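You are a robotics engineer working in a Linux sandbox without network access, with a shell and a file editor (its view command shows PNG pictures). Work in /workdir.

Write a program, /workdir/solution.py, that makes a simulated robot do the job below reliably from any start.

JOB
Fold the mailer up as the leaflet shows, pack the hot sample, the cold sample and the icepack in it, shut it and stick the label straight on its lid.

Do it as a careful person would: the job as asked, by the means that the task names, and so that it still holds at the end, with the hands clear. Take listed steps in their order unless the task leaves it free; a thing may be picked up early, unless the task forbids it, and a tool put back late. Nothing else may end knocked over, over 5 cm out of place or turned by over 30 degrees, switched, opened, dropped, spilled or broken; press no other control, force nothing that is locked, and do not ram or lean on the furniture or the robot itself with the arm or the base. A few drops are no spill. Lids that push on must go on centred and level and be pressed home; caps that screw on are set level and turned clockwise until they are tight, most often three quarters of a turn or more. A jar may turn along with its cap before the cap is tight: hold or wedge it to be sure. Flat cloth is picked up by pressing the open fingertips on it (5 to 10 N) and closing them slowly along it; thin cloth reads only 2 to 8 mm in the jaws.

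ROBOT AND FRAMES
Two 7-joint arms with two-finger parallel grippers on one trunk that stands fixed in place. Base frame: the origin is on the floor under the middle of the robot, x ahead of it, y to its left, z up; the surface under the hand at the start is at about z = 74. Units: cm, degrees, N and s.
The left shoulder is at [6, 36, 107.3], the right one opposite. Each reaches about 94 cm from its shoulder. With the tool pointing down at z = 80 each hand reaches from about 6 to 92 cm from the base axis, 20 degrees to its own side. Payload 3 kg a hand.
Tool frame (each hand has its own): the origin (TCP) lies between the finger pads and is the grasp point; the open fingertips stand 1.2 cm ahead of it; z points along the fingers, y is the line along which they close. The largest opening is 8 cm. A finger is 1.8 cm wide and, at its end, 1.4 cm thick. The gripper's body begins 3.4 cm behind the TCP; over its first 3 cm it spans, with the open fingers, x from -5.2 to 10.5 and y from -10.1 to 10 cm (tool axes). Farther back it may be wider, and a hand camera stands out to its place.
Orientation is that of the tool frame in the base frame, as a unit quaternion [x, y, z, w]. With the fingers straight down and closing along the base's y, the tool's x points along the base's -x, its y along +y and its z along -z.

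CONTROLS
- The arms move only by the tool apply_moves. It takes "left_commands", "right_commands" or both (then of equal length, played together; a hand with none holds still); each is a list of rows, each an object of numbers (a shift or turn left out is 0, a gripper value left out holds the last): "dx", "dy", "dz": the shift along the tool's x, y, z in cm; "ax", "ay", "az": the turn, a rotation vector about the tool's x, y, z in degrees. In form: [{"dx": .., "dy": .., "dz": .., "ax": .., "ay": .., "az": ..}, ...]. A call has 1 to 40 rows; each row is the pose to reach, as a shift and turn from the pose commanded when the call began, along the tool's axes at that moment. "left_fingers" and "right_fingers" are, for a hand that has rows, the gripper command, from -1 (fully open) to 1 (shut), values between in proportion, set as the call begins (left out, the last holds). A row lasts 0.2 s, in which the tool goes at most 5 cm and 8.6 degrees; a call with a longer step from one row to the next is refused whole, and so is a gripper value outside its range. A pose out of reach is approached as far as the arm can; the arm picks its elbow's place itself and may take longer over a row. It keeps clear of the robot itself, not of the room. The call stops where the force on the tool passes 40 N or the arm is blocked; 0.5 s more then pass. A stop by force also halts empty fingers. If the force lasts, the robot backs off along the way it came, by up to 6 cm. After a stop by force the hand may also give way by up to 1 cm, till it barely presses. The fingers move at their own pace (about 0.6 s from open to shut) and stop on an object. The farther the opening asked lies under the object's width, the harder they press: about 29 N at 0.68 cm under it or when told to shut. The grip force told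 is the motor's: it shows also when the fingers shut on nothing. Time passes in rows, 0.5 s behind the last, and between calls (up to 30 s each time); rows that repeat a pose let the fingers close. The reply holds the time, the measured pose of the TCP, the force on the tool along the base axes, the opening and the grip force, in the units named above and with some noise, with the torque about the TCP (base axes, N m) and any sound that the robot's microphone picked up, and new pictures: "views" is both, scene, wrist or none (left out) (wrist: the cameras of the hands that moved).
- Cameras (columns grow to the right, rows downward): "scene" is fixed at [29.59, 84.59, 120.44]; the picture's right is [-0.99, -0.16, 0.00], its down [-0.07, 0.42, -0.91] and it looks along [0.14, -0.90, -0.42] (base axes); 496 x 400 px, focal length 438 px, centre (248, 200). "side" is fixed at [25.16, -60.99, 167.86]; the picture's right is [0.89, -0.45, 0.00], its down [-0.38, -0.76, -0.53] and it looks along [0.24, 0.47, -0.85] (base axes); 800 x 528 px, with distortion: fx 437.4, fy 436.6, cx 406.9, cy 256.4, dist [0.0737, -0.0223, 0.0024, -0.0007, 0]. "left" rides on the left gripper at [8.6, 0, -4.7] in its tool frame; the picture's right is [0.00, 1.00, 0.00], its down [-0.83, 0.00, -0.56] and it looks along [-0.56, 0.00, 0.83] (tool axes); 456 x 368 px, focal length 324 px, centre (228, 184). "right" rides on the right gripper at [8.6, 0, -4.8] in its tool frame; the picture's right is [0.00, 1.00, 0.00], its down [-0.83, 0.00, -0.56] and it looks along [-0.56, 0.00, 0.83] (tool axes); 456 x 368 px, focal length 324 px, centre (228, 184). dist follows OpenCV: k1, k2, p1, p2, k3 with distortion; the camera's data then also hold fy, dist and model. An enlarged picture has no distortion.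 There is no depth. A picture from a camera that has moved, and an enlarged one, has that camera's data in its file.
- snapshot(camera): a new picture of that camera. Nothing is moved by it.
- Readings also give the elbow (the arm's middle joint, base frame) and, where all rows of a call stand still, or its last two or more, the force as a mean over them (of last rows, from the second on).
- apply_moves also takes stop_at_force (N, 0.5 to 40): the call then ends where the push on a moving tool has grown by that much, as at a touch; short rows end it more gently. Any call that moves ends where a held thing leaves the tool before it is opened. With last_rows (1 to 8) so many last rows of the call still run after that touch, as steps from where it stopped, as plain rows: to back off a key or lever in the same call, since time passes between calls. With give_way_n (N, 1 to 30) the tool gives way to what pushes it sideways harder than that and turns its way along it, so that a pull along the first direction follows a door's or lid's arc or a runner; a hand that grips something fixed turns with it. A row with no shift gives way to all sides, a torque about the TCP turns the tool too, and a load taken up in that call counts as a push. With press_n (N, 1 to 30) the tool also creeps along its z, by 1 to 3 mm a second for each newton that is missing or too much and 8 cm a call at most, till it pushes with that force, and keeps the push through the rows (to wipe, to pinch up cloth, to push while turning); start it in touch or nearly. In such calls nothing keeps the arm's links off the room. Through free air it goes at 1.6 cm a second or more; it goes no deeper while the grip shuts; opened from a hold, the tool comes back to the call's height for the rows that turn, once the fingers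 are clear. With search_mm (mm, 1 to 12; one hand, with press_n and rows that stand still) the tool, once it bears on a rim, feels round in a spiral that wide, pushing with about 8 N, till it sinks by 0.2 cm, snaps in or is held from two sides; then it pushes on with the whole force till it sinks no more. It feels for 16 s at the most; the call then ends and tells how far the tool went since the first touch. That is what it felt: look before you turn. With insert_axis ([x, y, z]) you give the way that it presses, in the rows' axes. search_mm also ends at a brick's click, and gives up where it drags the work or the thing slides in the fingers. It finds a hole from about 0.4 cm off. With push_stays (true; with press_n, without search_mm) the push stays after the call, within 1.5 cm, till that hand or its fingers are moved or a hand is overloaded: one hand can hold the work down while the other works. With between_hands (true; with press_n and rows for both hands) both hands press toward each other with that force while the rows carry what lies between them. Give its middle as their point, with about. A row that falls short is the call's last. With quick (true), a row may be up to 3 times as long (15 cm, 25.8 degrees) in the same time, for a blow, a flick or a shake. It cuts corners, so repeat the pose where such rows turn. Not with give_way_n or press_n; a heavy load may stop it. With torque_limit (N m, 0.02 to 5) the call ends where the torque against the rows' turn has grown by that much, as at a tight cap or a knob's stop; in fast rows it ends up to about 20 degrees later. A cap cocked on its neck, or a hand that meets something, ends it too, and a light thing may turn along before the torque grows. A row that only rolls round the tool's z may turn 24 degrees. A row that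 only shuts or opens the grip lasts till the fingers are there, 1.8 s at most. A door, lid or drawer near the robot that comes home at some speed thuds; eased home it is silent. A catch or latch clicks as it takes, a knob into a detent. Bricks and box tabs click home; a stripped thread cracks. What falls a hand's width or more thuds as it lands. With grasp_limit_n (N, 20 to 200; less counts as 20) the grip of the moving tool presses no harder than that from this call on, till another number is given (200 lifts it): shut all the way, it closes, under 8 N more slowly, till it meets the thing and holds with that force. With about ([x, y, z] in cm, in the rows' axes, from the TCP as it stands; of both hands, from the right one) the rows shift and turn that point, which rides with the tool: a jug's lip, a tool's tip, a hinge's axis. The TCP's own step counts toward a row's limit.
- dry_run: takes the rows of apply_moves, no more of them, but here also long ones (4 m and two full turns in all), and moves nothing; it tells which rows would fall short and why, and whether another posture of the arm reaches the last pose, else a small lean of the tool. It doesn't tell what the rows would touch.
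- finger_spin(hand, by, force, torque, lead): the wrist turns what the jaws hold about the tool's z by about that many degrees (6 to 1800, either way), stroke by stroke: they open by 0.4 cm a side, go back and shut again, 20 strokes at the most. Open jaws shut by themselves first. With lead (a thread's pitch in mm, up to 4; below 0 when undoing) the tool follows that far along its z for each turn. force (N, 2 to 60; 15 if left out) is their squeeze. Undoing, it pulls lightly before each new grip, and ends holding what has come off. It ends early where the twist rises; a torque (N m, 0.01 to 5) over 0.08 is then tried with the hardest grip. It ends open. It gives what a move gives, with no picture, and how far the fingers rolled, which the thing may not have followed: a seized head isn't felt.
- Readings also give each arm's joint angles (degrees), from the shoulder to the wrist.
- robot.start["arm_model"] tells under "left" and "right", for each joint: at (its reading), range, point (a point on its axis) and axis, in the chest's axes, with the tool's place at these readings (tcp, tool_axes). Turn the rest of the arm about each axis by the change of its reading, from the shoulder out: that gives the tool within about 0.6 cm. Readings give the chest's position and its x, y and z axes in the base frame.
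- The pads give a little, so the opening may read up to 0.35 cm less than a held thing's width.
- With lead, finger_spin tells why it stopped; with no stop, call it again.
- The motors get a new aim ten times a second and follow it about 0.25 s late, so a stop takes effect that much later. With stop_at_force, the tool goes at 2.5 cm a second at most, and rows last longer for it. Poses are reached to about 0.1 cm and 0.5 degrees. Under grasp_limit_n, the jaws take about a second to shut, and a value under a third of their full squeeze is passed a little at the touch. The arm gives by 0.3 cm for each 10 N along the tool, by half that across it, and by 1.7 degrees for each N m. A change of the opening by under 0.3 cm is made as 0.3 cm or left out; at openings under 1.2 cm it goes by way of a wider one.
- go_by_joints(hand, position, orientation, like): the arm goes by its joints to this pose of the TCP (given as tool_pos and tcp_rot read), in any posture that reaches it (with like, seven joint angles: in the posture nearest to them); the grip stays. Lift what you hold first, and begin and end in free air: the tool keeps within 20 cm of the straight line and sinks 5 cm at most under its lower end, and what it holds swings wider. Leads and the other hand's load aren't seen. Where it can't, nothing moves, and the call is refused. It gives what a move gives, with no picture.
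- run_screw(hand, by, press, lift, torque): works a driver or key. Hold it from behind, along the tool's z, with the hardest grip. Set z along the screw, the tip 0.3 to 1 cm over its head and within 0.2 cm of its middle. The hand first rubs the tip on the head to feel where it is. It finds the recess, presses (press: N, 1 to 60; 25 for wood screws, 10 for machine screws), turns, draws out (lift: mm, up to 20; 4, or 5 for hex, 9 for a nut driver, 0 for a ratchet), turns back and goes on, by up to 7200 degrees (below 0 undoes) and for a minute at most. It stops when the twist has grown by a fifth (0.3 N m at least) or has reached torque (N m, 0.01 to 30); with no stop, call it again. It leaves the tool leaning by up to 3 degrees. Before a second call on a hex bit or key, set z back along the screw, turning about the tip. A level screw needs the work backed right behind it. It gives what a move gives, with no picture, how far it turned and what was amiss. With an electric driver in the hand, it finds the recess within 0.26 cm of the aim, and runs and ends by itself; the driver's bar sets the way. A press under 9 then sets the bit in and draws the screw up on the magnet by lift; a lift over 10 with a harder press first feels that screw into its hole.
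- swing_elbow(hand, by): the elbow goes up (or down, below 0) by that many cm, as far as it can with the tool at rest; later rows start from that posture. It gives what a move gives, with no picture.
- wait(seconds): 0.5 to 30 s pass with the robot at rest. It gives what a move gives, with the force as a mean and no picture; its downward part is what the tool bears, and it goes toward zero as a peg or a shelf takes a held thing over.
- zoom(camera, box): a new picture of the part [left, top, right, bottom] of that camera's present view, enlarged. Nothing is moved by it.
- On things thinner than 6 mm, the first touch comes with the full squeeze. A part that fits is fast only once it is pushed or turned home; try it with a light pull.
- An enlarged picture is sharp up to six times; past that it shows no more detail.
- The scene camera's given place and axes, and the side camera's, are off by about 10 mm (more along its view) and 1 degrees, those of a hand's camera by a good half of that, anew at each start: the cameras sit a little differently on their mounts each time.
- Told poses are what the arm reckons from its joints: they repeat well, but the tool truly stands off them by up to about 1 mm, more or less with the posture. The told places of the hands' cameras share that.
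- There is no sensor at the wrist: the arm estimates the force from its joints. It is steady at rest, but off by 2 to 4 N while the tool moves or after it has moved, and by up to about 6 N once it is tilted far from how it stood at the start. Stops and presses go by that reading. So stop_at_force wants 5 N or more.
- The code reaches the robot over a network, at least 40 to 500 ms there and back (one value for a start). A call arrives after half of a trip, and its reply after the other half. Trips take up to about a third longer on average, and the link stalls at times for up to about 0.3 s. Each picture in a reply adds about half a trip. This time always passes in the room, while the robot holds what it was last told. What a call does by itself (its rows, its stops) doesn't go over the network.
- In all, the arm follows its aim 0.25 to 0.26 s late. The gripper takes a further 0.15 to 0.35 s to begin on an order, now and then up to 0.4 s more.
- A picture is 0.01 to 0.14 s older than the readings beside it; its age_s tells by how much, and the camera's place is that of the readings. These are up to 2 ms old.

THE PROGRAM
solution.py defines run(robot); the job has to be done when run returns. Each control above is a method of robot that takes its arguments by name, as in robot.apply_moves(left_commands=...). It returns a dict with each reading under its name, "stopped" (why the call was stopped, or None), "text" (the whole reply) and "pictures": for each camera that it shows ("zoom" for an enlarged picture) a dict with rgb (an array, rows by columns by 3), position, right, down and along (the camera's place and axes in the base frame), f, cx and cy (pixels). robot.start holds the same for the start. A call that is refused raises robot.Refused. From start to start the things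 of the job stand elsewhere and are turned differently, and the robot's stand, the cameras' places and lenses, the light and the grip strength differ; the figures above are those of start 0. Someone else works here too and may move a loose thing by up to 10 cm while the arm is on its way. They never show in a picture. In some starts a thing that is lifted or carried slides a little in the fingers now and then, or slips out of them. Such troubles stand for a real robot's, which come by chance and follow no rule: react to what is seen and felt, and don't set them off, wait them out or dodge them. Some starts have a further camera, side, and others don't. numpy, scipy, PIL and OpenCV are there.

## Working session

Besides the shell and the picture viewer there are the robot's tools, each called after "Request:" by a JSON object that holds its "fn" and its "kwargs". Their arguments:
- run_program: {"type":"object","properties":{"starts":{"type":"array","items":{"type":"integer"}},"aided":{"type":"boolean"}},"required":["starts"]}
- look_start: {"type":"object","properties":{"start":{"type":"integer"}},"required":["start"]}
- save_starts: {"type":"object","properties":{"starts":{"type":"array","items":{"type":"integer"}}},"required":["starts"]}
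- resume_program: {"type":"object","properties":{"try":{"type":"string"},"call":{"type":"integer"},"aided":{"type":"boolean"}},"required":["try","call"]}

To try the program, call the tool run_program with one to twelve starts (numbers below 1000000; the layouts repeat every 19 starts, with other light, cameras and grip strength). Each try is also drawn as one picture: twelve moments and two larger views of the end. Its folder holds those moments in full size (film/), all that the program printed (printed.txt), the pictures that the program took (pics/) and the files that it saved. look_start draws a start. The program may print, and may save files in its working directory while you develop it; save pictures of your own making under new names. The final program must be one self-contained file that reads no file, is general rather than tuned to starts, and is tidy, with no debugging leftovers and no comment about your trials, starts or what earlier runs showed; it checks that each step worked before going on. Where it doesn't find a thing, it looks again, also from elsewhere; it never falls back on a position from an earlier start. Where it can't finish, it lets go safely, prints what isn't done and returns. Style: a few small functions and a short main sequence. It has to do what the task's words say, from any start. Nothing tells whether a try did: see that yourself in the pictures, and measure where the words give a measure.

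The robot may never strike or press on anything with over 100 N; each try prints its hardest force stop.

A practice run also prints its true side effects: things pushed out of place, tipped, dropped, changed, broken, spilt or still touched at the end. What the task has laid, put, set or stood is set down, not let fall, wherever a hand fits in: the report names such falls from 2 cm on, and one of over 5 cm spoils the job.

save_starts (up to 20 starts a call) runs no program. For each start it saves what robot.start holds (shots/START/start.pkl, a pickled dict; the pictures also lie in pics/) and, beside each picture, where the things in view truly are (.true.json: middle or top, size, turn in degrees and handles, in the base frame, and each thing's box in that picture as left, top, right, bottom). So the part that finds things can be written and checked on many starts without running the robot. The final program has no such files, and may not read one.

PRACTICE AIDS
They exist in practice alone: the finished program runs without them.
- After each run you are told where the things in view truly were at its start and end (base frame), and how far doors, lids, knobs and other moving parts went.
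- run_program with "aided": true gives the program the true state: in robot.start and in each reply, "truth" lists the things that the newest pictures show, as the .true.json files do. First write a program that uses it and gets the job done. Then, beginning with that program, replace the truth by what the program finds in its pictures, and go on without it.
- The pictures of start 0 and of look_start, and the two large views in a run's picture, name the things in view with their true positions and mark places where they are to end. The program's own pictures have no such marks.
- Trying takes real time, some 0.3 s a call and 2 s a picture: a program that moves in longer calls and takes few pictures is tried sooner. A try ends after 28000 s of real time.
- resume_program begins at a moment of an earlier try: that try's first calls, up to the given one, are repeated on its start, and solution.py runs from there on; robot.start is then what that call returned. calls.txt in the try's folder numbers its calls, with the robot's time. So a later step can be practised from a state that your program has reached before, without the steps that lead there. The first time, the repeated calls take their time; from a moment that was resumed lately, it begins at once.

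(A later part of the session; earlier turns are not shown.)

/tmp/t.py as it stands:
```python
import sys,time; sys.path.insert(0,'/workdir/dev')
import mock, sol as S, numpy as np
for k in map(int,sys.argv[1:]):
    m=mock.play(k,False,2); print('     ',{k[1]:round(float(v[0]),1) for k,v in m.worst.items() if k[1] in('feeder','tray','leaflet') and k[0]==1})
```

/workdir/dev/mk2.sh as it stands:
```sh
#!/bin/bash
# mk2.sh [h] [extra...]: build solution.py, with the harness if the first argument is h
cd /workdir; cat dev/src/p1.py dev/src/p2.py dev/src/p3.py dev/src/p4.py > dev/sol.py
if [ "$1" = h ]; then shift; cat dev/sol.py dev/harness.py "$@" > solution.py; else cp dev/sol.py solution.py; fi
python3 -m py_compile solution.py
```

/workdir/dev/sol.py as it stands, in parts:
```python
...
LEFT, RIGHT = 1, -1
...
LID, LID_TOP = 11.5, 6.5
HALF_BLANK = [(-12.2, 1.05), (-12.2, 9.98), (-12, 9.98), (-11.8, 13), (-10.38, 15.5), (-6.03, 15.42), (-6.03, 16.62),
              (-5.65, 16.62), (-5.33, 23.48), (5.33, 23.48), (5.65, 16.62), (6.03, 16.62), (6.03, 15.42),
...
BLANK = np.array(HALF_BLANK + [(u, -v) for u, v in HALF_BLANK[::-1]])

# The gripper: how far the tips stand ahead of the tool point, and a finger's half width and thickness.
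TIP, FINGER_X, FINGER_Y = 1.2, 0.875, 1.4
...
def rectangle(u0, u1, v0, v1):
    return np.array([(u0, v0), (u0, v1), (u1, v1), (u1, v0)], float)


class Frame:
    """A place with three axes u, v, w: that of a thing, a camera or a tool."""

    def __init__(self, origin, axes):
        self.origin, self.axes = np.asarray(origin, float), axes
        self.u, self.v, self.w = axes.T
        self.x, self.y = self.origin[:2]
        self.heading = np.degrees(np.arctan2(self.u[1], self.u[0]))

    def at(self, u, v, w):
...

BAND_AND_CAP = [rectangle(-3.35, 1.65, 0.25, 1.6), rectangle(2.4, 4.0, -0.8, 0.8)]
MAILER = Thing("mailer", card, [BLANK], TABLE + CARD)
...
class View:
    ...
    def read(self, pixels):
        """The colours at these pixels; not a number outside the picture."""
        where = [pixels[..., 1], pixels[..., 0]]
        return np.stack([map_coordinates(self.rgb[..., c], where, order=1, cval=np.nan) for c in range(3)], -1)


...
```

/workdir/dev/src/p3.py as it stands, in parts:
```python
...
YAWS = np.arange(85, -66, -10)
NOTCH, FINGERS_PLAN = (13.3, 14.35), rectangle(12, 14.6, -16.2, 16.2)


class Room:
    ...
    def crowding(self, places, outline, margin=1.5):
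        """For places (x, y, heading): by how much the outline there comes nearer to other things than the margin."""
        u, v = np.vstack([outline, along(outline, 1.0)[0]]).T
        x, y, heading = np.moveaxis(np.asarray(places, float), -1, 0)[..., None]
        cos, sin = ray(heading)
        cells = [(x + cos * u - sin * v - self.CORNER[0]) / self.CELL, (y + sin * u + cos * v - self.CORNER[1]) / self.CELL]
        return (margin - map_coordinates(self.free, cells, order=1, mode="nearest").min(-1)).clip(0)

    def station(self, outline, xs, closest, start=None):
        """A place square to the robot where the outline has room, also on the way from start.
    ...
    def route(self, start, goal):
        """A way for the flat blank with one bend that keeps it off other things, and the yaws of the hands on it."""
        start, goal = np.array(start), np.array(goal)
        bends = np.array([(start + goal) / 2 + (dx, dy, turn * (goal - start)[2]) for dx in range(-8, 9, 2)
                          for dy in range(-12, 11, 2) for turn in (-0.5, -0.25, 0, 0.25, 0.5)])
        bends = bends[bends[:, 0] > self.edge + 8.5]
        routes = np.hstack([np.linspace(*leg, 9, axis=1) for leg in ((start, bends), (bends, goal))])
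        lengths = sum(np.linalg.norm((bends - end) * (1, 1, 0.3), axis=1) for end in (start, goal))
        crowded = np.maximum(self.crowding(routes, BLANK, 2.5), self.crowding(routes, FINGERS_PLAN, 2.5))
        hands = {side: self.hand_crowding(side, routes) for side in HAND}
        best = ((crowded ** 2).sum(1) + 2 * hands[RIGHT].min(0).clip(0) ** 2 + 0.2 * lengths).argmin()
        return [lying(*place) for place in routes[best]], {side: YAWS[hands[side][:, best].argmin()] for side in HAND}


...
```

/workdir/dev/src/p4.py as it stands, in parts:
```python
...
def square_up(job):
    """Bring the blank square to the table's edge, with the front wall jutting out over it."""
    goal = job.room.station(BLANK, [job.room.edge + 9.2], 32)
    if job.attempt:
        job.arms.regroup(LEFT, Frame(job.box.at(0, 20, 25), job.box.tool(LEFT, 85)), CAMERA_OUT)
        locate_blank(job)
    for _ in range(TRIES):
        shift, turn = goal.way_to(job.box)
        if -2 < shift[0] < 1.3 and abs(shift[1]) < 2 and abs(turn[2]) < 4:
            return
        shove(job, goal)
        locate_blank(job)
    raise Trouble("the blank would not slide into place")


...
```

```bash
cd /workdir; python3 - <<'E'
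def sub(p,a,b,n=1):
    s=open(p).read(); assert s.count(a)>=1,(p,a); open(p,'w').write(s.replace(a,b))
p1,p2,p3,p4=[f'dev/src/p{i}.py' for i in (1,2,3,4)]
sub(p3,'''NOTCH, FINGERS_PLAN = (13.3, 14.35), rectangle(12, 14.6, -16.2, 16.2)
''','''NOTCH = (13.3, 14.35)
SHOVING_PLAN = mirrored([(-12.2, 13), (-10.4, 15.5), (-6, 16), (-5.4, 23.5), (5.4, 23.5), (6, 16), (14.6, 16.2),
                         (21.1, 14.6), (23.5, 9.2), (29.4, 8.3)])
''')
sub(p3,'crowded = np.maximum(self.crowding(routes, BLANK, 2.5), self.crowding(routes, FINGERS_PLAN, 2.5))','crowded = self.crowding(routes, SHOVING_PLAN, 2.5)')
sub(p3,'self.edge + 8.5]','self.edge + 7.5]')
sub(p3,'+ 2 * hands[RIGHT]','+ hands[RIGHT]')
sub(p4,'job.room.station(BLANK, [job.room.edge + 9.2], 32)','job.room.station(SHOVING_PLAN, [job.room.edge + 9.2], 32)')
s=open(p1).read()
a=s.index('HALF_BLANK = '); b=s.index('# The gripper: how far')
s=s[:a].rstrip('\n')+'\n\n'+s[b:]
s=s.replace('''class Frame:
''','''def mirrored(half):
    return np.array(half + [(u, -v) for u, v in half[::-1]])


class Frame:
''')
open(p1,'w').write(s)
sub(p2,'''BAND_AND_CAP = ''','''BLANK = mirrored([(-12.2, 1.05), (-12.2, 9.98), (-12, 9.98), (-11.8, 13), (-10.38, 15.5), (-6.03, 15.42),
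                  (-6.03, 16.62), (-5.65, 16.62), (-5.33, 23.48), (5.33, 23.48), (5.65, 16.62), (6.03, 16.62),
                  (6.03, 15.42), (10.38, 15.5), (11.8, 13), (12, 9.98), (12.35, 9.2), (12.97, 10.98), (14.12, 12.36),
                  (15.58, 13.54), (17.3, 14.6), (21.12, 14.6), (23.02, 9.2), (23.75, 9.2), (23.75, 8.75),
                  (27.63, 8.75), (28.76, 8.1), (29.35, 6.96)])
BAND_AND_CAP = ''')
E
dev/mk2.sh; export OMP_NUM_THREADS=1; python3 dev/routeplot.py 1 13 14 17 5; python3 /tmp/t.py 1 11 13 5 14 17| cut -d' ' -f1,2,3,4,5,6,7,21-
```

```text
1 42.2 -8.0 [ 41. -10. -27.] [4.  3.6 3.  2.4 2.4 2.3 1.8 1.6 1.5 1.5 1.1 1.7 2.4 2.1 1.8 1.5 1.  0.6 1.5]
13 42.2 -1.0 [42. -7. 21.] [3.  3.4 4.  3.8 3.2 2.6 2.3 2.1 1.9 1.9 2.1 2.4 2.5 2.8 3.2 3.7 3.1 1.8 3. ]
14 32.2 -2.5 [31. -7. -4.] [0.7 1.6 2.5 3.3 4.2 5.1 6.  7.  6.8 6.8 6.1 5.4 4.6 3.9 3.2 2.5 1.8 1.1 1.1]
17 42.2 0.0 [45. -8. 14.] [3.2 3.2 3.3 3.3 3.3 3.3 3.3 3.3 3.4 3.4 4.4 5.4 5.7 4.7 3.7 2.8 1.9 1.  2. ]
5 42.2 -3.0 [ 42.  -8. -13.] [1.4 1.4 1.7 2.4 3.  3.7 4.3 4.9 5.5 5.5 4.9 4.3 3.6 3.  2.3 1.6 0.9 0.5 1.6]
1: edge 33/33.0 [(42, -8.0), (42, -8.0), shovegap 4.0>0.6 | 1 reachL -0.9 raise_walls:631 
      {'feeder':
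11: edge 33/33.0 [(42, 0.0), (42, 0.0), shovegap 2.6>3.6 | 1 feeder 1.0 shove:568 
      {'feeder':
13: edge 33/33.0 [(42, -1.0), (42, -1.0), 2.3  2.3 -2.1] shovegap 3.0>1.8 |  
      {'feeder':
5: edge 33/33.0 [(42, -3.0), (42, -3.0), shovegap 1.4>0.5 |  
      {'feeder':
14: edge 23/23.0 [(32, -2.5), (32, -2.5), shovegap 0.7>1.1 |  
      {'feeder':
17: edge 33/33.0 [(42, -0.0), (42, -0.0),  1.4 -2.3] shovegap 3.2>1.0 |  
      {'feeder':
```

```bash
cd /workdir; dev/mk2.sh h
```

```text
(no output)
```

Request:
{"fn": "run_program", "kwargs": {"starts": [0,1,2,3,4,5,6,7,8,9,13,16], "aided": true}}

```text
start 0: the program ran to its end; ended at 542 s after 258 calls; force stops 0; side effects: icepack was let fall 2 cm into its place; picture: runs/097_start0/film.png
truly, at the start (base frame, cm): mailer middle [39.8, -4.2, 74.1], turned -117.0 degrees; hot sample middle [46.4, 27.9, 75.2], turned 55.0 degrees; mailer inside top [40.1, -4.4, 74.3], turned -117.0 degrees; cold sample middle [40.1, 31.9, 75.2], turned 58.0 degrees; icepack middle [33.7, 35.8, 75.2], turned 61.0 degrees; label middle [46.7, -46.4, 81.5], turned -66.0 degrees; mailer lid middle [55.7, -12.5, 74.1], turned to -0.0 degrees (shut 90.0, open 0.0); mailer back wall middle [47.8, -8.4, 74.1], turned to -0.0 degrees (shut 90.0, open 0.0); mailer tuck flap middle [63.2, -16.4, 74.1], turned to -0.0 degrees (shut 90.0, open 0.0); mailer left lid wing middle [61.1, -2.3, 74.1], turned to 0.0 degrees (shut 90.0, open 0.0); mailer right lid wing middle [50.4, -22.7, 74.1], turned to 0.0 degrees (shut 90.0, open 0.0); mailer left back ear middle [53.5, 2.9, 74.1], turned to 0.0 degrees (shut 90.0, open 0.0); mailer right back ear middle [41.8, -19.5, 74.1], turned to 0.0 degrees (shut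 90.0, open 0.0); sample tray middle [40.1, 31.9, 74.4], turned 58.0 degrees; mailer left inner wall middle [49.2, 13.9, 74.1], turned to 0.0 degrees (shut 90.0, open 0.0); mailer left wall top middle [47.6, 10.9, 74.1], turned to 0.0 degrees (shut 90.0, open 0.0)
truly, at the end (base frame, cm): label middle [47.1, -2.5, 80.4], turned -89.0 degrees; mailer right wall top middle [46.9, -10.4, 80.5], turned to 84.1 degrees (shut 90.0, open 0.0); mailer left wall top middle [46.5, 9.7, 80.5], turned to 82.0 degrees (shut 90.0, open 0.0); mailer right outer wall middle [47.0, -10.7, 77.3], turned to 89.6 degrees (shut 90.0, open 0.0); mailer right lid wing middle [47.0, -9.1, 77.9], turned to 102.1 degrees (shut 90.0, open 0.0); mailer right inner wall middle [46.9, -10.0, 77.4], turned to 95.2 degrees (shut 90.0, open 0.0); mailer left outer wall middle [46.5, 10.0, 77.3], turned to 89.6 degrees (shut 90.0, open 0.0); mailer left inner wall middle [46.5, 9.3, 77.4], turned to 97.3 degrees (shut 90.0, open 0.0); mailer left lid wing middle [46.7, 8.4, 77.9], turned to 101.8 degrees (shut 90.0, open 0.0); sample tray middle [40.5, 32.3, 74.4], turned 61.0 degrees; mailer lid middle [46.8, -0.4, 80.2], turned to 91.5 degrees (shut 90.0, open 0.0); label feeder middle [49.8, -45.0, 77.7], turned -66.0 degrees; mailer front wall middle [40.8, -0.5, 77.3], turned to 89.3 degrees (shut 90.0, open 0.0); mailer tuck flap middle [41.1, -0.5, 77.2], turned to 88.1 degrees (shut 90.0, open 0.0); mailer back wall middle [52.6, -0.2, 77.3], turned to 90.8 degrees (shut 90.0, open 0.0)
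truly, parts that move: mailer lid turns from 90 (shut) to 0 (open) degrees: -0 at the start, -40.2 to 91.5 on the way, 91.5 at the end; mailer back wall turns from 90 (shut) to 0 (open) degrees: -0 at the start, -0 to 138.1 on the way, 90.8 at the end; mailer tuck flap turns from 90 (shut) to 0 (open) degrees: -0 at the start, -0.6 to 118.5 on the way, 88.1 at the end; mailer left lid wing turns from 90 (shut) to 0 (open) degrees: 0 at the start, -0.2 to 172 on the way, 101.8 at the end; mailer right lid wing turns from 90 (shut) to 0 (open) degrees: 0 at the start, -0.2 to 172 on the way, 102.1 at the end; mailer left back ear turns from 90 (shut) to 0 (open) degrees: 0 at the start, -0.3 to 153.4 on the way, 89.5 at the end; mailer right back ear turns from 90 (shut) to 0 (open) degrees: 0 at the start, 0 to 146.4 on the way, 89.5 at the end; mailer left inner wall turns from 90 (shut) to 0 (open) degrees: 0 at the start, 0 to 111.2 on the way, 97.3 at the end

start 1: the program ran to its end; ended at 452 s after 268 calls; force stops 0; side effects: none; picture: runs/097_start1/film.png
truly, at the start (base frame, cm): mailer middle [55.2, 0.8, 74.1], turned -144.0 degrees; hot sample middle [47.3, 24.8, 75.2], turned -53.0 degrees; mailer inside top [55.5, 0.5, 74.3], turned -144.0 degrees; cold sample middle [53.1, 29.5, 75.2], turned -50.0 degrees; icepack middle [58.8, 34.3, 75.2], turned -47.0 degrees; label middle [56.6, -38.3, 81.5], turned -110.0 degrees; mailer tuck flap middle [70.7, -20.7, 74.1], turned to -0.0 degrees (shut 90.0, open 0.0); mailer lid middle [65.7, -13.7, 74.1], turned to -0.0 degrees (shut 90.0, open 0.0); mailer right lid wing middle [56.4, -20.5, 74.1], turned to 0.0 degrees (shut 90.0, open 0.0); label feeder middle [59.8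, -39.4, 77.7], turned -110.0 degrees; mailer back wall middle [60.5, -6.5, 74.1], turned to -0.0 degrees (shut 90.0, open 0.0); mailer left lid wing middle [75.1, -7.1, 74.1], turned to 0.0 degrees (shut 90.0, open 0.0); mailer right back ear middle [50.2, -13.8, 74.1], turned to 0.0 degrees (shut 90.0, open 0.0); sample tray middle [53.1, 29.5, 74.4], turned -50.0 degrees; mailer left back ear middle [70.7, 1.0, 74.1], turned to 0.0 degrees (shut 90.0, open 0.0); mailer left front ear middle [60.2, 15.4, 74.1], turned to -0.0 degrees (shut 90.0, open 0.0)
truly, at the end (base frame, cm): label middle [47.4, -3.1, 80.4], turned -86.0 degrees; mailer left wall top middle [47.6, 8.3, 80.5], turned to 80.8 degrees (shut 90.0, open 0.0); mailer right wall top middle [46.9, -11.8, 80.5], turned to 81.0 degrees (shut 90.0, open 0.0); mailer left outer wall middle [47.6, 8.6, 77.3], turned to 89.6 degrees (shut 90.0, open 0.0); mailer left lid wing middle [47.7, 7.0, 77.9], turned to 100.4 degrees (shut 90.0, open 0.0); mailer right outer wall middle [46.9, -12.1, 77.3], turned to 89.6 degrees (shut 90.0, open 0.0); mailer left inner wall middle [47.6, 7.9, 77.5], turned to 98.5 degrees (shut 90.0, open 0.0); mailer right lid wing middle [47.1, -10.5, 77.9], turned to 100.4 degrees (shut 90.0, open 0.0); mailer right inner wall middle [46.9, -11.4, 77.5], turned to 98.2 degrees (shut 90.0, open 0.0); sample tray middle [50.6, 31.2, 74.4], turned -63.0 degrees; mailer lid middle [47.3, -1.8, 80.2], turned to 91.5 degrees (shut 90.0, open 0.0); label feeder middle [59.7, -39.4, 77.7], turned -110.0 degrees; mailer front wall middle [41.3, -1.5, 77.3], turned to 89.3 degrees (shut 90.0, open 0.0); mailer tuck flap middle [41.7, -1.6, 77.2], turned to 88.1 degrees (shut 90.0, open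 0.0); mailer back wall middle [53.1, -2.0, 77.3], turned to 90.8 degrees (shut 90.0, open 0.0)
truly, parts that move: mailer tuck flap turns from 90 (shut) to 0 (open) degrees: -0 at the start, -0 to 117.9 on the way, 88.1 at the end; mailer lid turns from 90 (shut) to 0 (open) degrees: -0 at the start, -39.5 to 91.5 on the way, 91.5 at the end; mailer right lid wing turns from 90 (shut) to 0 (open) degrees: 0 at the start, -0.4 to 172 on the way, 100.4 at the end; mailer back wall turns from 90 (shut) to 0 (open) degrees: -0 at the start, -0 to 137.8 on the way, 90.8 at the end; mailer left lid wing turns from 90 (shut) to 0 (open) degrees: 0 at the start, -0.6 to 172 on the way, 100.4 at the end; mailer right back ear turns from 90 (shut) to 0 (open) degrees: 0 at the start, 0 to 147.9 on the way, 89.5 at the end; mailer left back ear turns from 90 (shut) to 0 (open) degrees: 0 at the start, -0.5 to 151.1 on the way, 89.5 at the end; mailer left front ear turns from 90 (shut) to 0 (open) degrees: -0 at the start, -0 to 159.4 on the way, 89.5 at the end
FAILED press the label on Trouble('the label does not lie straight on the lid')

start 2: the program ran to its end; ended at 446 s after 259 calls; force stops 1, the hardest at 40 N; side effects: none; picture: runs/097_start2/film.png
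truly, at the start (base frame, cm): mailer middle [41.0, -11.1, 74.1], turned -100.0 degrees; hot sample middle [47.9, 28.8, 75.2], turned 68.0 degrees; mailer inside top [41.4, -11.2, 74.3], turned -100.0 degrees; cold sample middle [40.8, 31.2, 75.2], turned 71.0 degrees; icepack middle [33.7, 33.6, 75.2], turned 74.0 degrees; label middle [47.0, -46.6, 81.5], turned -74.0 degrees; sample tray middle [40.8, 31.2, 74.4], turned 71.0 degrees; mailer left inner wall middle [44.7, 8.9, 74.1], turned to 0.0 degrees (shut 90.0, open 0.0); mailer back wall middle [49.9, -12.8, 74.1], turned to -0.0 degrees (shut 90.0, open 0.0); mailer left wall top middle [44.1, 5.6, 74.1], turned to 0.0 degrees (shut 90.0, open 0.0); mailer lid middle [58.7, -14.4, 74.1], turned to -0.0 degrees (shut 90.0, open 0.0); mailer right lid wing middle [56.6, -25.8, 74.1], turned to 0.0 degrees (shut 90.0, open 0.0); mailer right back ear middle [47.5, -25.2, 74.1], turned to 0.0 degrees (shut 90.0, open 0.0); mailer left outer wall middle [43.5, 2.1, 74.1], turned to -0.0 degrees (shut 90.0, open 0.0); mailer tuck flap middle [67.0, -16.0, 74.1], turned to -0.0 degrees (shut 90.0, open 0.0); mailer left lid wing middle [60.8, -3.1, 74.1], turned to 0.0 degrees (shut 90.0, open 0.0)
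truly, at the end (base frame, cm): mailer middle [46.9, 0.5, 74.1], turned -92.0 degrees; label middle [46.6, -1.5, 80.4], turned -92.0 degrees; mailer right wall top middle [46.4, -9.6, 80.5], turned to 83.5 degrees (shut 90.0, open 0.0); mailer left wall top middle [47.3, 10.5, 80.5], turned to 83.4 degrees (shut 90.0, open 0.0); mailer right outer wall middle [46.4, -9.9, 77.3], turned to 89.6 degrees (shut 90.0, open 0.0); mailer left outer wall middle [47.3, 10.8, 77.3], turned to 89.6 degrees (shut 90.0, open 0.0); mailer right lid wing middle [46.6, -8.3, 77.9], turned to 100.8 degrees (shut 90.0, open 0.0); mailer right inner wall middle [46.5, -9.2, 77.4], turned to 95.8 degrees (shut 90.0, open 0.0); mailer left lid wing middle [47.3, 9.2, 77.9], turned to 100.9 degrees (shut 90.0, open 0.0); mailer left inner wall middle [47.3, 10.1, 77.4], turned to 95.9 degrees (shut 90.0, open 0.0); sample tray middle [40.8, 31.2, 74.4], turned 71.0 degrees; mailer lid middle [46.9, 0.5, 80.2], turned to 91.3 degrees (shut 90.0, open 0.0); mailer front wall middle [40.9, 0.7, 77.3], turned to 89.3 degrees (shut 90.0, open 0.0); mailer tuck flap middle [41.2, 0.7, 77.2], turned to 88.2 degrees (shut 90.0, open 0.0); label feeder middle [50.2, -45.7, 77.7], turned -74.0 degrees; mailer back wall middle [52.7, 0.2, 77.3], turned to 91.0 degrees (shut 90.0, open 0.0)
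truly, parts that move: mailer left inner wall turns from 90 (shut) to 0 (open) degrees: 0 at the start, 0 to 104.3 on the way, 95.9 at the end; mailer back wall turns from 90 (shut) to 0 (open) degrees: -0 at the start, -0 to 138.2 on the way, 91 at the end; mailer left wall top turns from 90 (shut) to 0 (open) degrees: 0 at the start, 0 to 99.3 on the way, 83.4 at the end; mailer lid turns from 90 (shut) to 0 (open) degrees: -0 at the start, -40 to 91.5 on the way, 91.3 at the end; mailer right lid wing turns from 90 (shut) to 0 (open) degrees: 0 at the start, -0.1 to 172 on the way, 100.8 at the end; mailer right back ear turns from 90 (shut) to 0 (open) degrees: 0 at the start, 0 to 144.7 on the way, 89.5 at the end; mailer left outer wall turns from 90 (shut) to 0 (open) degrees: -0 at the start, -3.3 to 90.4 on the way, 89.6 at the end; mailer tuck flap turns from 90 (shut) to 0 (open) degrees: -0 at the start, -0.1 to 118.3 on the way, 88.2 at the end

start 3: the program ran to its end; ended at 168 s after 75 calls; force stops 1, the hardest at 40 N; side effects: sample box front is still touched; picture: runs/097_start3/film.png
truly, at the start (base frame, cm): mailer middle [50.0, 1.9, 74.1], turned -124.0 degrees; hot sample middle [54.6, 34.8, 75.2], turned 76.0 degrees; mailer inside top [50.3, 1.7, 74.3], turned -124.0 degrees; cold sample middle [47.2, 36.1, 75.2], turned 79.0 degrees; icepack middle [39.9, 37.5, 75.2], turned 82.0 degrees; label middle [58.4, -32.2, 81.5], turned -110.0 degrees; mailer right outer wall middle [42.5, -9.3, 74.1], turned to -0.0 degrees (shut 90.0, open 0.0); mailer right back ear middle [50.4, -13.5, 74.1], turned to 0.0 degrees (shut 90.0, open 0.0); mailer right wall top middle [40.6, -12.2, 74.1], turned to 0.0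 degrees (shut 90.0, open 0.0); sample tray middle [47.2, 36.1, 74.4], turned 79.0 degrees; mailer back wall middle [57.5, -3.1, 74.1], turned to -0.0 degrees (shut 90.0, open 0.0); mailer right inner wall middle [38.7, -15.1, 74.1], turned to 0.0 degrees (shut 90.0, open 0.0); mailer right front ear middle [35.6, -3.6, 74.1], turned to -0.0 degrees (shut 90.0, open 0.0); mailer right lid wing middle [58.6, -17.6, 74.1], turned to 0.0 degrees (shut 90.0, open 0.0); mailer front wall middle [42.5, 6.9, 74.1], turned to 0.0 degrees (shut 90.0, open 0.0); mailer lid middle [64.9, -8.0, 74.1], turned to -0.0 degrees (shut 90.0, open 0.0)
truly, at the end (base frame, cm): mailer middle [44.3, -5.3, 80.2], turned -104.0 degrees; hot sample middle [54.6, 34.8, 75.2], turned 76.0 degrees; mailer inside top [44.5, -5.3, 79.8], turned -104.0 degrees; cold sample middle [47.2, 36.1, 75.2], turned 79.0 degrees; icepack middle [39.9, 37.5, 75.2], turned 82.0 degrees; label middle [58.4, -32.2, 81.5], turned -110.0 degrees; mailer front wall middle [47.3, -6.1, 87.7], turned to 56.0 degrees (shut 90.0, open 0.0); mailer right front ear middle [45.8, -16.6, 85.5], turned to 76.2 degrees (shut 90.0, open 0.0); mailer left inner wall middle [52.0, 12.1, 80.0], turned to 1.1 degrees (shut 90.0, open 0.0); mailer left front ear middle [50.5, 6.1, 87.3], turned to 8.7 degrees (shut 90.0, open 0.0); mailer left wall top middle [48.8, 10.9, 80.2], turned to 54.6 degrees (shut 90.0, open 0.0); mailer left outer wall middle [47.7, 7.8, 80.2], turned to 0.3 degrees (shut 90.0, open 0.0); mailer right outer wall middle [41.0, -18.4, 80.2], turned to 0.4 degrees (shut 90.0, open 0.0); mailer back wall middle [47.1, -6.0, 74.2], turned to 91.6 degrees (shut 90.0, open 0.0); mailer lid middle [55.7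, -8.2, 74.1], turned to 1.6 degrees (shut 90.0, open 0.0); mailer right wall top middle [40.2, -21.8, 80.2], turned to -0.0 degrees (shut 90.0, open 0.0)
truly, parts that move: mailer right outer wall turns from 90 (shut) to 0 (open) degrees: -0 at the start, -0.6 to 1.2 on the way, 0.4 at the end; mailer right back ear turns from 90 (shut) to 0 (open) degrees: 0 at the start, 0 to 144.4 on the way, 73.8 at the end; mailer right wall top turns from 90 (shut) to 0 (open) degrees: 0 at the start, 0 to 0 on the way, -0 at the end; mailer back wall turns from 90 (shut) to 0 (open) degrees: -0 at the start, -0 to 138.1 on the way, 91.6 at the end; mailer right inner wall turns from 90 (shut) to 0 (open) degrees: 0 at the start, 0 to 0 on the way, -0 at the end; mailer right front ear turns from 90 (shut) to 0 (open) degrees: -0 at the start, -0 to 148.4 on the way, 76.2 at the end; mailer right lid wing turns from 90 (shut) to 0 (open) degrees: 0 at the start, -0.5 to 0.2 on the way, 0 at the end; mailer front wall turns from 90 (shut) to 0 (open) degrees: 0 at the start, 0 to 92.5 on the way, 56 at the end
FAILED roll in the left side Trouble('stopped in row 6 (left hand): the force on the tool passed its limit at 40 N (the readings are from after the stop); the commanded pose is no

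start 4: the program ran to its end; ended at 244 s after 109 calls; force stops 1, the hardest at 40 N; side effects: sample box front is still touched; picture: runs/097_start4/film.png
truly, at the start (base frame, cm): mailer middle [41.0, 8.3, 74.1], turned -61.0 degrees; hot sample middle [43.3, 41.9, 75.2], turned -109.0 degrees; mailer inside top [41.4, 8.5, 74.3], turned -61.0 degrees; cold sample middle [50.5, 39.8, 75.2], turned -106.0 degrees; icepack middle [57.7, 37.7, 75.2], turned -103.0 degrees; label middle [46.3, -32.1, 81.5], turned -100.0 degrees; mailer right wall top middle [49.2, -6.6, 74.1], turned to 0.0 degrees (shut 90.0, open 0.0); mailer right outer wall middle [47.5, -3.5, 74.1], turned to -0.0 degrees (shut 90.0, open 0.0); mailer right inner wall middle [50.8, -9.6, 74.1], turned to 0.0 degrees (shut 90.0, open 0.0); mailer right front ear middle [39.3, -7.0, 74.1], turned to -0.0 degrees (shut 90.0, open 0.0); mailer right back ear middle [54.9, 1.5, 74.1], turned to 0.0 degrees (shut 90.0, open 0.0); mailer front wall middle [33.1, 4.0, 74.1], turned to 0.0 degrees (shut 90.0, open 0.0); mailer back wall middle [49.0, 12.7, 74.1], turned to -0.0 degrees (shut 90.0, open 0.0); mailer right lid wing middle [62.4, 6.8, 74.1], turned to 0.0 degrees (shut 90.0, open 0.0); sample tray middle [50.5, 39.8, 74.4], turned -106.0 degrees; label feeder middle [49.5, -32.6, 77.7], turned -100.0 degrees
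truly, at the end (base frame, cm): mailer middle [37.0, 1.9, 80.5], turned -86.0 degrees; hot sample middle [43.3, 41.9, 75.2], turned -109.0 degrees; cold sample middle [50.5, 39.8, 75.2], turned -106.0 degrees; icepack middle [57.7, 37.7, 75.2], turned -103.0 degrees; label middle [46.3, -32.1, 81.5], turned -100.0 degrees; mailer left front ear middle [39.7, 14.3, 87.1], turned to 20.1 degrees (shut 90.0, open 0.0); mailer front wall middle [40.2, 1.9, 87.6], turned to 62.9 degrees (shut 90.0, open 0.0); mailer right front ear middle [41.8, -8.6, 84.9], turned to 77.1 degrees (shut 90.0, open 0.0); mailer left outer wall middle [35.3, 15.2, 81.0], turned to -15.3 degrees (shut 90.0, open 0.0); mailer left back ear middle [39.0, 13.1, 77.3], turned to 68.1 degrees (shut 90.0, open 0.0); mailer right outer wall middle [37.8, -11.6, 80.1], turned to -0.1 degrees (shut 90.0, open 0.0); mailer right back ear middle [40.3, -8.5, 76.8], turned to 74.9 degrees (shut 90.0, open 0.0); mailer left wall top middle [34.5, 18.4, 81.1], turned to 52.9 degrees (shut 90.0, open 0.0); mailer left inner wall middle [36.5, 21.2, 81.1], turned to 1.1 degrees (shut 90.0, open 0.0); mailer left lid wing middle [47.9, 14.3, 74.8], turned to 0.0 degrees (shut 90.0, open 0.0); mailer back wall middle [39.7, 2.2, 74.5], turned to 92.0 degrees (shut 90.0, open 0.0)
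truly, parts that move: mailer right wall top turns from 90 (shut) to 0 (open) degrees: 0 at the start, 0 to 0 on the way, 0 at the end; mailer right outer wall turns from 90 (shut) to 0 (open) degrees: -0 at the start, -0.8 to 0.8 on the way, -0.1 at the end; mailer right inner wall turns from 90 (shut) to 0 (open) degrees: 0 at the start, 0 to 0 on the way, 0 at the end; mailer right front ear turns from 90 (shut) to 0 (open) degrees: -0 at the start, -0 to 149.6 on the way, 77.1 at the end; mailer right back ear turns from 90 (shut) to 0 (open) degrees: 0 at the start, 0 to 146.4 on the way, 74.9 at the end; mailer front wall turns from 90 (shut) to 0 (open) degrees: 0 at the start, 0 to 92.5 on the way, 62.9 at the end; mailer back wall turns from 90 (shut) to 0 (open) degrees: -0 at the start, -0 to 138.3 on the way, 92 at the end; mailer right lid wing turns from 90 (shut) to 0 (open) degrees: 0 at the start, -0.8 to 0.3 on the way, 0 at the end
FAILED roll in the left side Trouble("the side wall's tabs did not click home")

start 5: the program ran to its end; ended at 192 s after 100 calls; force stops 0; side effects: sample box front is still touched; picture: runs/097_start5/film.png
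truly, at the start (base frame, cm): mailer middle [48.7, -4.1, 74.1], turned -107.0 degrees; hot sample middle [54.5, 27.4, 75.2], turned 17.0 degrees; mailer inside top [49.1, -4.2, 74.3], turned -107.0 degrees; cold sample middle [52.0, 34.5, 75.2], turned 20.0 degrees; icepack middle [49.4, 41.6, 75.2], turned 23.0 degrees; label middle [58.7, -43.6, 81.5], turned -121.0 degrees; sample tray middle [52.0, 34.5, 74.4], turned 20.0 degrees; mailer back wall middle [57.4, -6.8, 74.1], turned to -0.0 degrees (shut 90.0, open 0.0); mailer lid middle [65.9, -9.4, 74.1], turned to -0.0 degrees (shut 90.0, open 0.0); mailer left inner wall middle [54.8, 15.4, 74.1], turned to 0.0 degrees (shut 90.0, open 0.0); mailer right back ear middle [53.5, -18.8, 74.1], turned to 0.0 degrees (shut 90.0, open 0.0); mailer right lid wing middle [62.5, -20.4, 74.1], turned to 0.0 degrees (shut 90.0, open 0.0); mailer left wall top middle [53.7, 12.1, 74.1], turned to 0.0 degrees (shut 90.0, open 0.0); mailer right outer wall middle [44.7, -17.0, 74.1], turned to -0.0 degrees (shut 90.0, open 0.0); mailer tuck flap middle [74.0, -11.9, 74.1], turned to -0.0 degrees (shut 90.0, open 0.0); mailer left back ear middle [61.0, 5.3, 74.1], turned to 0.0 degrees (shut 90.0, open 0.0)
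truly, at the end (base frame, cm): mailer middle [40.1, -1.6, 80.5], turned -85.0 degrees; hot sample middle [54.4, 27.8, 75.2], turned 16.0 degrees; mailer inside top [40.2, -1.6, 80.1], turned -85.0 degrees; cold sample middle [51.9, 34.9, 75.2], turned 19.0 degrees; icepack middle [49.5, 41.9, 75.2], turned 22.0 degrees; label middle [58.7, -43.6, 81.5], turned -121.0 degrees; mailer left front ear middle [43.0, 10.3, 86.0], turned to 48.1 degrees (shut 90.0, open 0.0); mailer front wall middle [43.5, -1.5, 87.5], turned to 63.2 degrees (shut 90.0, open 0.0); mailer right front ear middle [45.3, -11.9, 84.9], turned to 76.6 degrees (shut 90.0, open 0.0); mailer left outer wall middle [38.3, 11.7, 80.8], turned to -9.4 degrees (shut 90.0, open 0.0); mailer left back ear middle [41.7, 9.6, 77.2], turned to 69.1 degrees (shut 90.0, open 0.0); mailer right outer wall middle [41.3, -15.1, 80.1], turned to -1.3 degrees (shut 90.0, open 0.0); mailer right back ear middle [43.7, -12.2, 76.7], turned to 69.2 degrees (shut 90.0, open 0.0); mailer left wall top middle [37.8, 15.0, 80.9], turned to 52.2 degrees (shut 90.0, open 0.0); mailer left inner wall middle [39.9, 17.7, 80.8], turned to 0.9 degrees (shut 90.0, open 0.0); mailer left lid wing middle [50.6, 11.1, 74.7], turned to 0.0 degrees (shut 90.0, open 0.0)
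truly, parts that move: mailer back wall turns from 90 (shut) to 0 (open) degrees: -0 at the start, -0 to 137.7 on the way, 87 at the end; mailer lid turns from 90 (shut) to 0 (open) degrees: -0 at the start, -0.4 to 4.8 on the way, -0 at the end; mailer left inner wall turns from 90 (shut) to 0 (open) degrees: 0 at the start, 0 to 10.8 on the way, 0.9 at the end; mailer right back ear turns from 90 (shut) to 0 (open) degrees: 0 at the start, 0 to 139.7 on the way, 69.2 at the end; mailer right lid wing turns from 90 (shut) to 0 (open) degrees: 0 at the start, -0.2 to 0.2 on the way, 0 at the end; mailer left wall top turns from 90 (shut) to 0 (open) degrees: 0 at the start, 0 to 100.6 on the way, 52.2 at the end; mailer right outer wall turns from 90 (shut) to 0 (open) degrees: -0 at the start, -4 to 1.2 on the way, -1.3 at the end; mailer tuck flap turns from 90 (shut) to 0 (open) degrees: -0 at the start, -0 to 2.4 on the way, 0 at the end
FAILED roll in the left side Trouble("the side wall's tabs did not click home")

start 6: the program ran to its end; ended at 296 s after 138 calls; force stops 1, the hardest at 40 N; side effects: none; picture: runs/097_start6/film.png
truly, at the start (base frame, cm): mailer middle [49.0, -3.7, 74.1], turned -80.0 degrees; hot sample middle [56.5, 39.3, 75.2], turned 96.0 degrees; mailer inside top [49.4, -3.6, 74.3], turned -80.0 degrees; cold sample middle [49.1, 38.2, 75.2], turned 99.0 degrees; icepack middle [41.7, 37.1, 75.2], turned 102.0 degrees; label middle [63.1, -39.0, 81.5], turned -88.0 degrees; mailer right back ear middle [59.9, -14.6, 74.1], turned to 0.0 degrees (shut 90.0, open 0.0); sample tray middle [49.1, 38.2, 74.4], turned 99.0 degrees; mailer right lid wing middle [68.7, -12.0, 74.1], turned to 0.0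 degrees (shut 90.0, open 0.0); mailer right outer wall middle [51.3, -17.0, 74.1], turned to -0.0 degrees (shut 90.0, open 0.0); mailer right wall top middle [51.9, -20.4, 74.1], turned to 0.0 degrees (shut 90.0, open 0.0); mailer right inner wall middle [52.5, -23.8, 74.1], turned to 0.0 degrees (shut 90.0, open 0.0); mailer back wall middle [57.9, -2.2, 74.1], turned to -0.0 degrees (shut 90.0, open 0.0); mailer lid middle [66.7, -0.6, 74.1], turned to -0.0 degrees (shut 90.0, open 0.0); label feeder middle [66.4, -38.8, 77.7], turned -88.0 degrees; mailer right front ear middle [42.4, -17.7, 74.1], turned to -0.0 degrees (shut 90.0, open 0.0)
truly, at the end (base frame, cm): mailer middle [45.9, 0.7, 74.1], turned -91.0 degrees; hot sample middle [56.5, 39.3, 75.2], turned 96.0 degrees; mailer inside top [46.3, 0.7, 74.3], turned -91.0 degrees; cold sample middle [49.1, 38.2, 75.2], turned 99.0 degrees; icepack middle [41.7, 37.1, 75.2], turned 102.0 degrees; label middle [63.1, -39.0, 81.5], turned -88.0 degrees; mailer left wall top middle [46.1, 10.7, 80.5], turned to 84.0 degrees (shut 90.0, open 0.0); mailer tuck flap middle [53.9, 0.6, 93.4], turned to 61.4 degrees (shut 90.0, open 0.0); mailer left inner wall middle [46.1, 10.3, 77.4], turned to 95.3 degrees (shut 90.0, open 0.0); mailer left outer wall middle [46.1, 11.1, 77.3], turned to 89.6 degrees (shut 90.0, open 0.0); mailer front wall middle [40.0, 0.8, 77.3], turned to 90.0 degrees (shut 90.0, open 0.0); mailer left back ear middle [49.4, 10.7, 77.2], turned to 89.5 degrees (shut 90.0, open 0.0); mailer right lid wing middle [53.7, -10.9, 85.9], turned to 0.1 degrees (shut 90.0, open 0.0); mailer left lid wing middle [54.0, 12.1, 85.9], turned to 0.3 degrees (shut 90.0, open 0.0); mailer lid middle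 [53.9, 0.6, 85.9], turned to -18.4 degrees (shut 90.0, open 0.0); mailer back wall middle [51.9, 0.6, 77.3], turned to 89.1 degrees (shut 90.0, open 0.0)
truly, parts that move: mailer right back ear turns from 90 (shut) to 0 (open) degrees: 0 at the start, 0 to 142.7 on the way, 89.5 at the end; mailer right lid wing turns from 90 (shut) to 0 (open) degrees: 0 at the start, 0 to 0.1 on the way, 0.1 at the end; mailer right outer wall turns from 90 (shut) to 0 (open) degrees: -0 at the start, -1 to 90.4 on the way, 89.6 at the end; mailer right wall top turns from 90 (shut) to 0 (open) degrees: 0 at the start, 0 to 98.5 on the way, 85 at the end; mailer right inner wall turns from 90 (shut) to 0 (open) degrees: 0 at the start, 0 to 104.9 on the way, 94.4 at the end; mailer back wall turns from 90 (shut) to 0 (open) degrees: -0 at the start, -0 to 137.9 on the way, 89.1 at the end; mailer lid turns from 90 (shut) to 0 (open) degrees: -0 at the start, -40 to 5.1 on the way, -18.4 at the end; mailer right front ear turns from 90 (shut) to 0 (open) degrees: -0 at the start, -0 to 150.4 on the way, 89.5 at the end
FAILED crease the tuck flap Trouble('stopped in row 4 (left hand): the force on the tool passed its limit at 40 N (the readings are from after the stop); the commanded pose is no

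start 7: the program ran to its end; ended at 448 s after 261 calls; force stops 0; side effects: icepack was let fall 2 cm into its place; picture: runs/097_start7/film.png
truly, at the start (base frame, cm): mailer middle [51.4, -0.5, 74.1], turned -23.0 degrees; hot sample middle [43.2, 47.8, 75.2], turned -141.0 degrees; mailer inside top [51.6, -0.2, 74.3], turned -23.0 degrees; cold sample middle [48.2, 42.2, 75.2], turned -138.0 degrees; icepack middle [53.2, 36.6, 75.2], turned -135.0 degrees; label middle [57.3, -32.7, 81.5], turned -103.0 degrees; sample tray middle [48.2, 42.2, 74.4], turned -138.0 degrees; mailer left lid wing middle [47.8, 20.5, 74.1], turned to 0.0 degrees (shut 90.0, open 0.0); mailer tuck flap middle [61.7, 23.9, 74.1], turned to -0.0 degrees (shut 90.0, open 0.0); mailer right outer wall middle [63.9, -5.7, 74.1], turned to -0.0 degrees (shut 90.0, open 0.0); mailer front wall middle [48.0, -8.8, 74.1], turned to 0.0 degrees (shut 90.0, open 0.0); mailer right front ear middle [59.6, -13.6, 74.1], turned to -0.0 degrees (shut 90.0, open 0.0); mailer right wall top middle [67.1, -7.1, 74.1], turned to 0.0 degrees (shut 90.0, open 0.0); mailer back wall middle [55.0, 7.8, 74.1], turned to -0.0 degrees (shut 90.0, open 0.0); mailer right back ear middle [66.5, 2.8, 74.1], turned to 0.0 degrees (shut 90.0, open 0.0); mailer right inner wall middle [70.3, -8.4, 74.1], turned to 0.0 degrees (shut 90.0, open 0.0)
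truly, at the end (base frame, cm): label middle [46.4, -0.7, 80.4], turned -90.0 degrees; mailer left wall top middle [46.4, 11.2, 80.5], turned to 83.0 degrees (shut 90.0, open 0.0); mailer right wall top middle [46.6, -8.8, 80.5], turned to 84.2 degrees (shut 90.0, open 0.0); mailer left outer wall middle [46.4, 11.6, 77.3], turned to 89.6 degrees (shut 90.0, open 0.0); mailer left lid wing middle [46.5, 10.0, 77.9], turned to 101.1 degrees (shut 90.0, open 0.0); mailer left inner wall middle [46.4, 10.9, 77.4], turned to 96.3 degrees (shut 90.0, open 0.0); mailer right outer wall middle [46.6, -9.1, 77.3], turned to 89.6 degrees (shut 90.0, open 0.0); mailer right lid wing middle [46.6, -7.5, 77.9], turned to 100.8 degrees (shut 90.0, open 0.0); mailer right inner wall middle [46.6, -8.4, 77.4], turned to 95.1 degrees (shut 90.0, open 0.0); mailer lid middle [46.5, 1.2, 80.2], turned to 91.3 degrees (shut 90.0, open 0.0); label feeder middle [60.5, -33.4, 77.7], turned -103.0 degrees; mailer front wall middle [40.5, 1.2, 77.3], turned to 89.2 degrees (shut 90.0, open 0.0); mailer tuck flap middle [40.8, 1.2, 77.2], turned to 88.2 degrees (shut 90.0, open 0.0); mailer back wall middle [52.3, 1.3, 77.3], turned to 91.0 degrees (shut 90.0, open 0.0); sample tray middle [48.1, 42.2, 74.4], turned -138.0 degrees
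truly, parts that move: mailer left lid wing turns from 90 (shut) to 0 (open) degrees: 0 at the start, -0.3 to 172 on the way, 101.1 at the end; mailer tuck flap turns from 90 (shut) to 0 (open) degrees: -0 at the start, -0.4 to 118.2 on the way, 88.2 at the end; mailer right outer wall turns from 90 (shut) to 0 (open) degrees: -0 at the start, -0.9 to 90.4 on the way, 89.6 at the end; mailer front wall turns from 90 (shut) to 0 (open) degrees: 0 at the start, 0 to 92.4 on the way, 89.2 at the end; mailer right front ear turns from 90 (shut) to 0 (open) degrees: -0 at the start, -0 to 150.7 on the way, 89.5 at the end; mailer right wall top turns from 90 (shut) to 0 (open) degrees: 0 at the start, 0 to 99.4 on the way, 84.2 at the end; mailer back wall turns from 90 (shut) to 0 (open) degrees: -0 at the start, -0 to 138 on the way, 91 at the end; mailer right back ear turns from 90 (shut) to 0 (open) degrees: 0 at the start, 0 to 144.8 on the way, 89.5 at the end

start 8: the program ran to its end; ended at 175 s after 99 calls; force stops 0; side effects: sample box front is still touched; picture: runs/097_start8/film.png
truly, at the start (base frame, cm): mailer middle [41.1, 2.6, 74.1], turned -116.0 degrees; hot sample middle [59.9, 36.3, 75.2], turned 69.0 degrees; mailer inside top [41.5, 2.4, 74.3], turned -116.0 degrees; cold sample middle [52.8, 38.7, 75.2], turned 72.0 degrees; icepack middle [45.7, 41.1, 75.2], turned 75.0 degrees; label middle [53.0, -35.6, 81.5], turned -83.0 degrees; mailer back wall middle [49.3, -1.3, 74.1], turned to -0.0 degrees (shut 90.0, open 0.0); mailer lid middle [57.3, -5.2, 74.1], turned to -0.0 degrees (shut 90.0, open 0.0); mailer right back ear middle [43.7, -12.6, 74.1], turned to 0.0 degrees (shut 90.0, open 0.0); mailer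 right lid wing middle [52.4, -15.6, 74.1], turned to 0.0 degrees (shut 90.0, open 0.0); mailer left inner wall middle [50.0, 21.0, 74.1], turned to 0.0 degrees (shut 90.0, open 0.0); mailer left front ear middle [38.6, 17.8, 74.1], turned to -0.0 degrees (shut 90.0, open 0.0); mailer right outer wall middle [35.3, -9.6, 74.1], turned to -0.0 degrees (shut 90.0, open 0.0); mailer left wall top middle [48.5, 17.9, 74.1], turned to 0.0 degrees (shut 90.0, open 0.0); sample tray middle [52.8, 38.7, 74.4], turned 72.0 degrees; mailer left back ear middle [54.7, 10.1, 74.1], turned to 0.0 degrees (shut 90.0, open 0.0)
truly, at the end (base frame, cm): mailer middle [37.0, -2.1, 80.6], turned -86.0 degrees; hot sample middle [59.9, 36.3, 75.2], turned 69.0 degrees; mailer inside top [37.2, -2.1, 80.2], turned -86.0 degrees; cold sample middle [52.8, 38.7, 75.2], turned 72.0 degrees; icepack middle [45.7, 41.1, 75.2], turned 75.0 degrees; label middle [53.0, -35.6, 81.5], turned -83.0 degrees; mailer left front ear middle [39.8, 10.3, 87.0], turned to 26.7 degrees (shut 90.0, open 0.0); mailer front wall middle [40.3, -2.1, 87.7], turned to 62.9 degrees (shut 90.0, open 0.0); mailer right front ear middle [42.0, -12.5, 84.9], turned to 76.0 degrees (shut 90.0, open 0.0); mailer left outer wall middle [35.3, 11.2, 81.1], turned to -13.9 degrees (shut 90.0, open 0.0); mailer left back ear middle [38.9, 9.1, 77.4], turned to 69.4 degrees (shut 90.0, open 0.0); mailer right outer wall middle [38.0, -15.6, 80.1], turned to -0.1 degrees (shut 90.0, open 0.0); mailer right back ear middle [40.5, -12.5, 76.7], turned to 72.6 degrees (shut 90.0, open 0.0); mailer left wall top middle [34.5, 14.5, 81.2], turned to 49.5 degrees (shut 90.0, open 0.0); mailer left inner wall middle [36.3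, 17.4, 81.2], turned to 1.1 degrees (shut 90.0, open 0.0); mailer left lid wing middle [47.8, 10.4, 74.8], turned to 0.0 degrees (shut 90.0, open 0.0)
truly, parts that move: mailer back wall turns from 90 (shut) to 0 (open) degrees: -0 at the start, -0 to 138 on the way, 92 at the end; mailer lid turns from 90 (shut) to 0 (open) degrees: -0 at the start, -0.4 to 5.2 on the way, -0 at the end; mailer right back ear turns from 90 (shut) to 0 (open) degrees: 0 at the start, 0 to 145.2 on the way, 72.6 at the end; mailer right lid wing turns from 90 (shut) to 0 (open) degrees: 0 at the start, 0 to 0.2 on the way, 0 at the end; mailer left inner wall turns from 90 (shut) to 0 (open) degrees: 0 at the start, -0.2 to 11.7 on the way, 1.1 at the end; mailer left front ear turns from 90 (shut) to 0 (open) degrees: -0 at the start, -0 to 102.3 on the way, 26.7 at the end; mailer right outer wall turns from 90 (shut) to 0 (open) degrees: -0 at the start, -0.7 to 0.7 on the way, -0.1 at the end; mailer left wall top turns from 90 (shut) to 0 (open) degrees: 0 at the start, 0 to 95.5 on the way, 49.5 at the end
FAILED roll in the left side Trouble("the side wall's tabs did not click home")

start 9: the program ran to its end; ended at 239 s after 130 calls; force stops 1, the hardest at 40 N; side effects: none; picture: runs/097_start9/film.png
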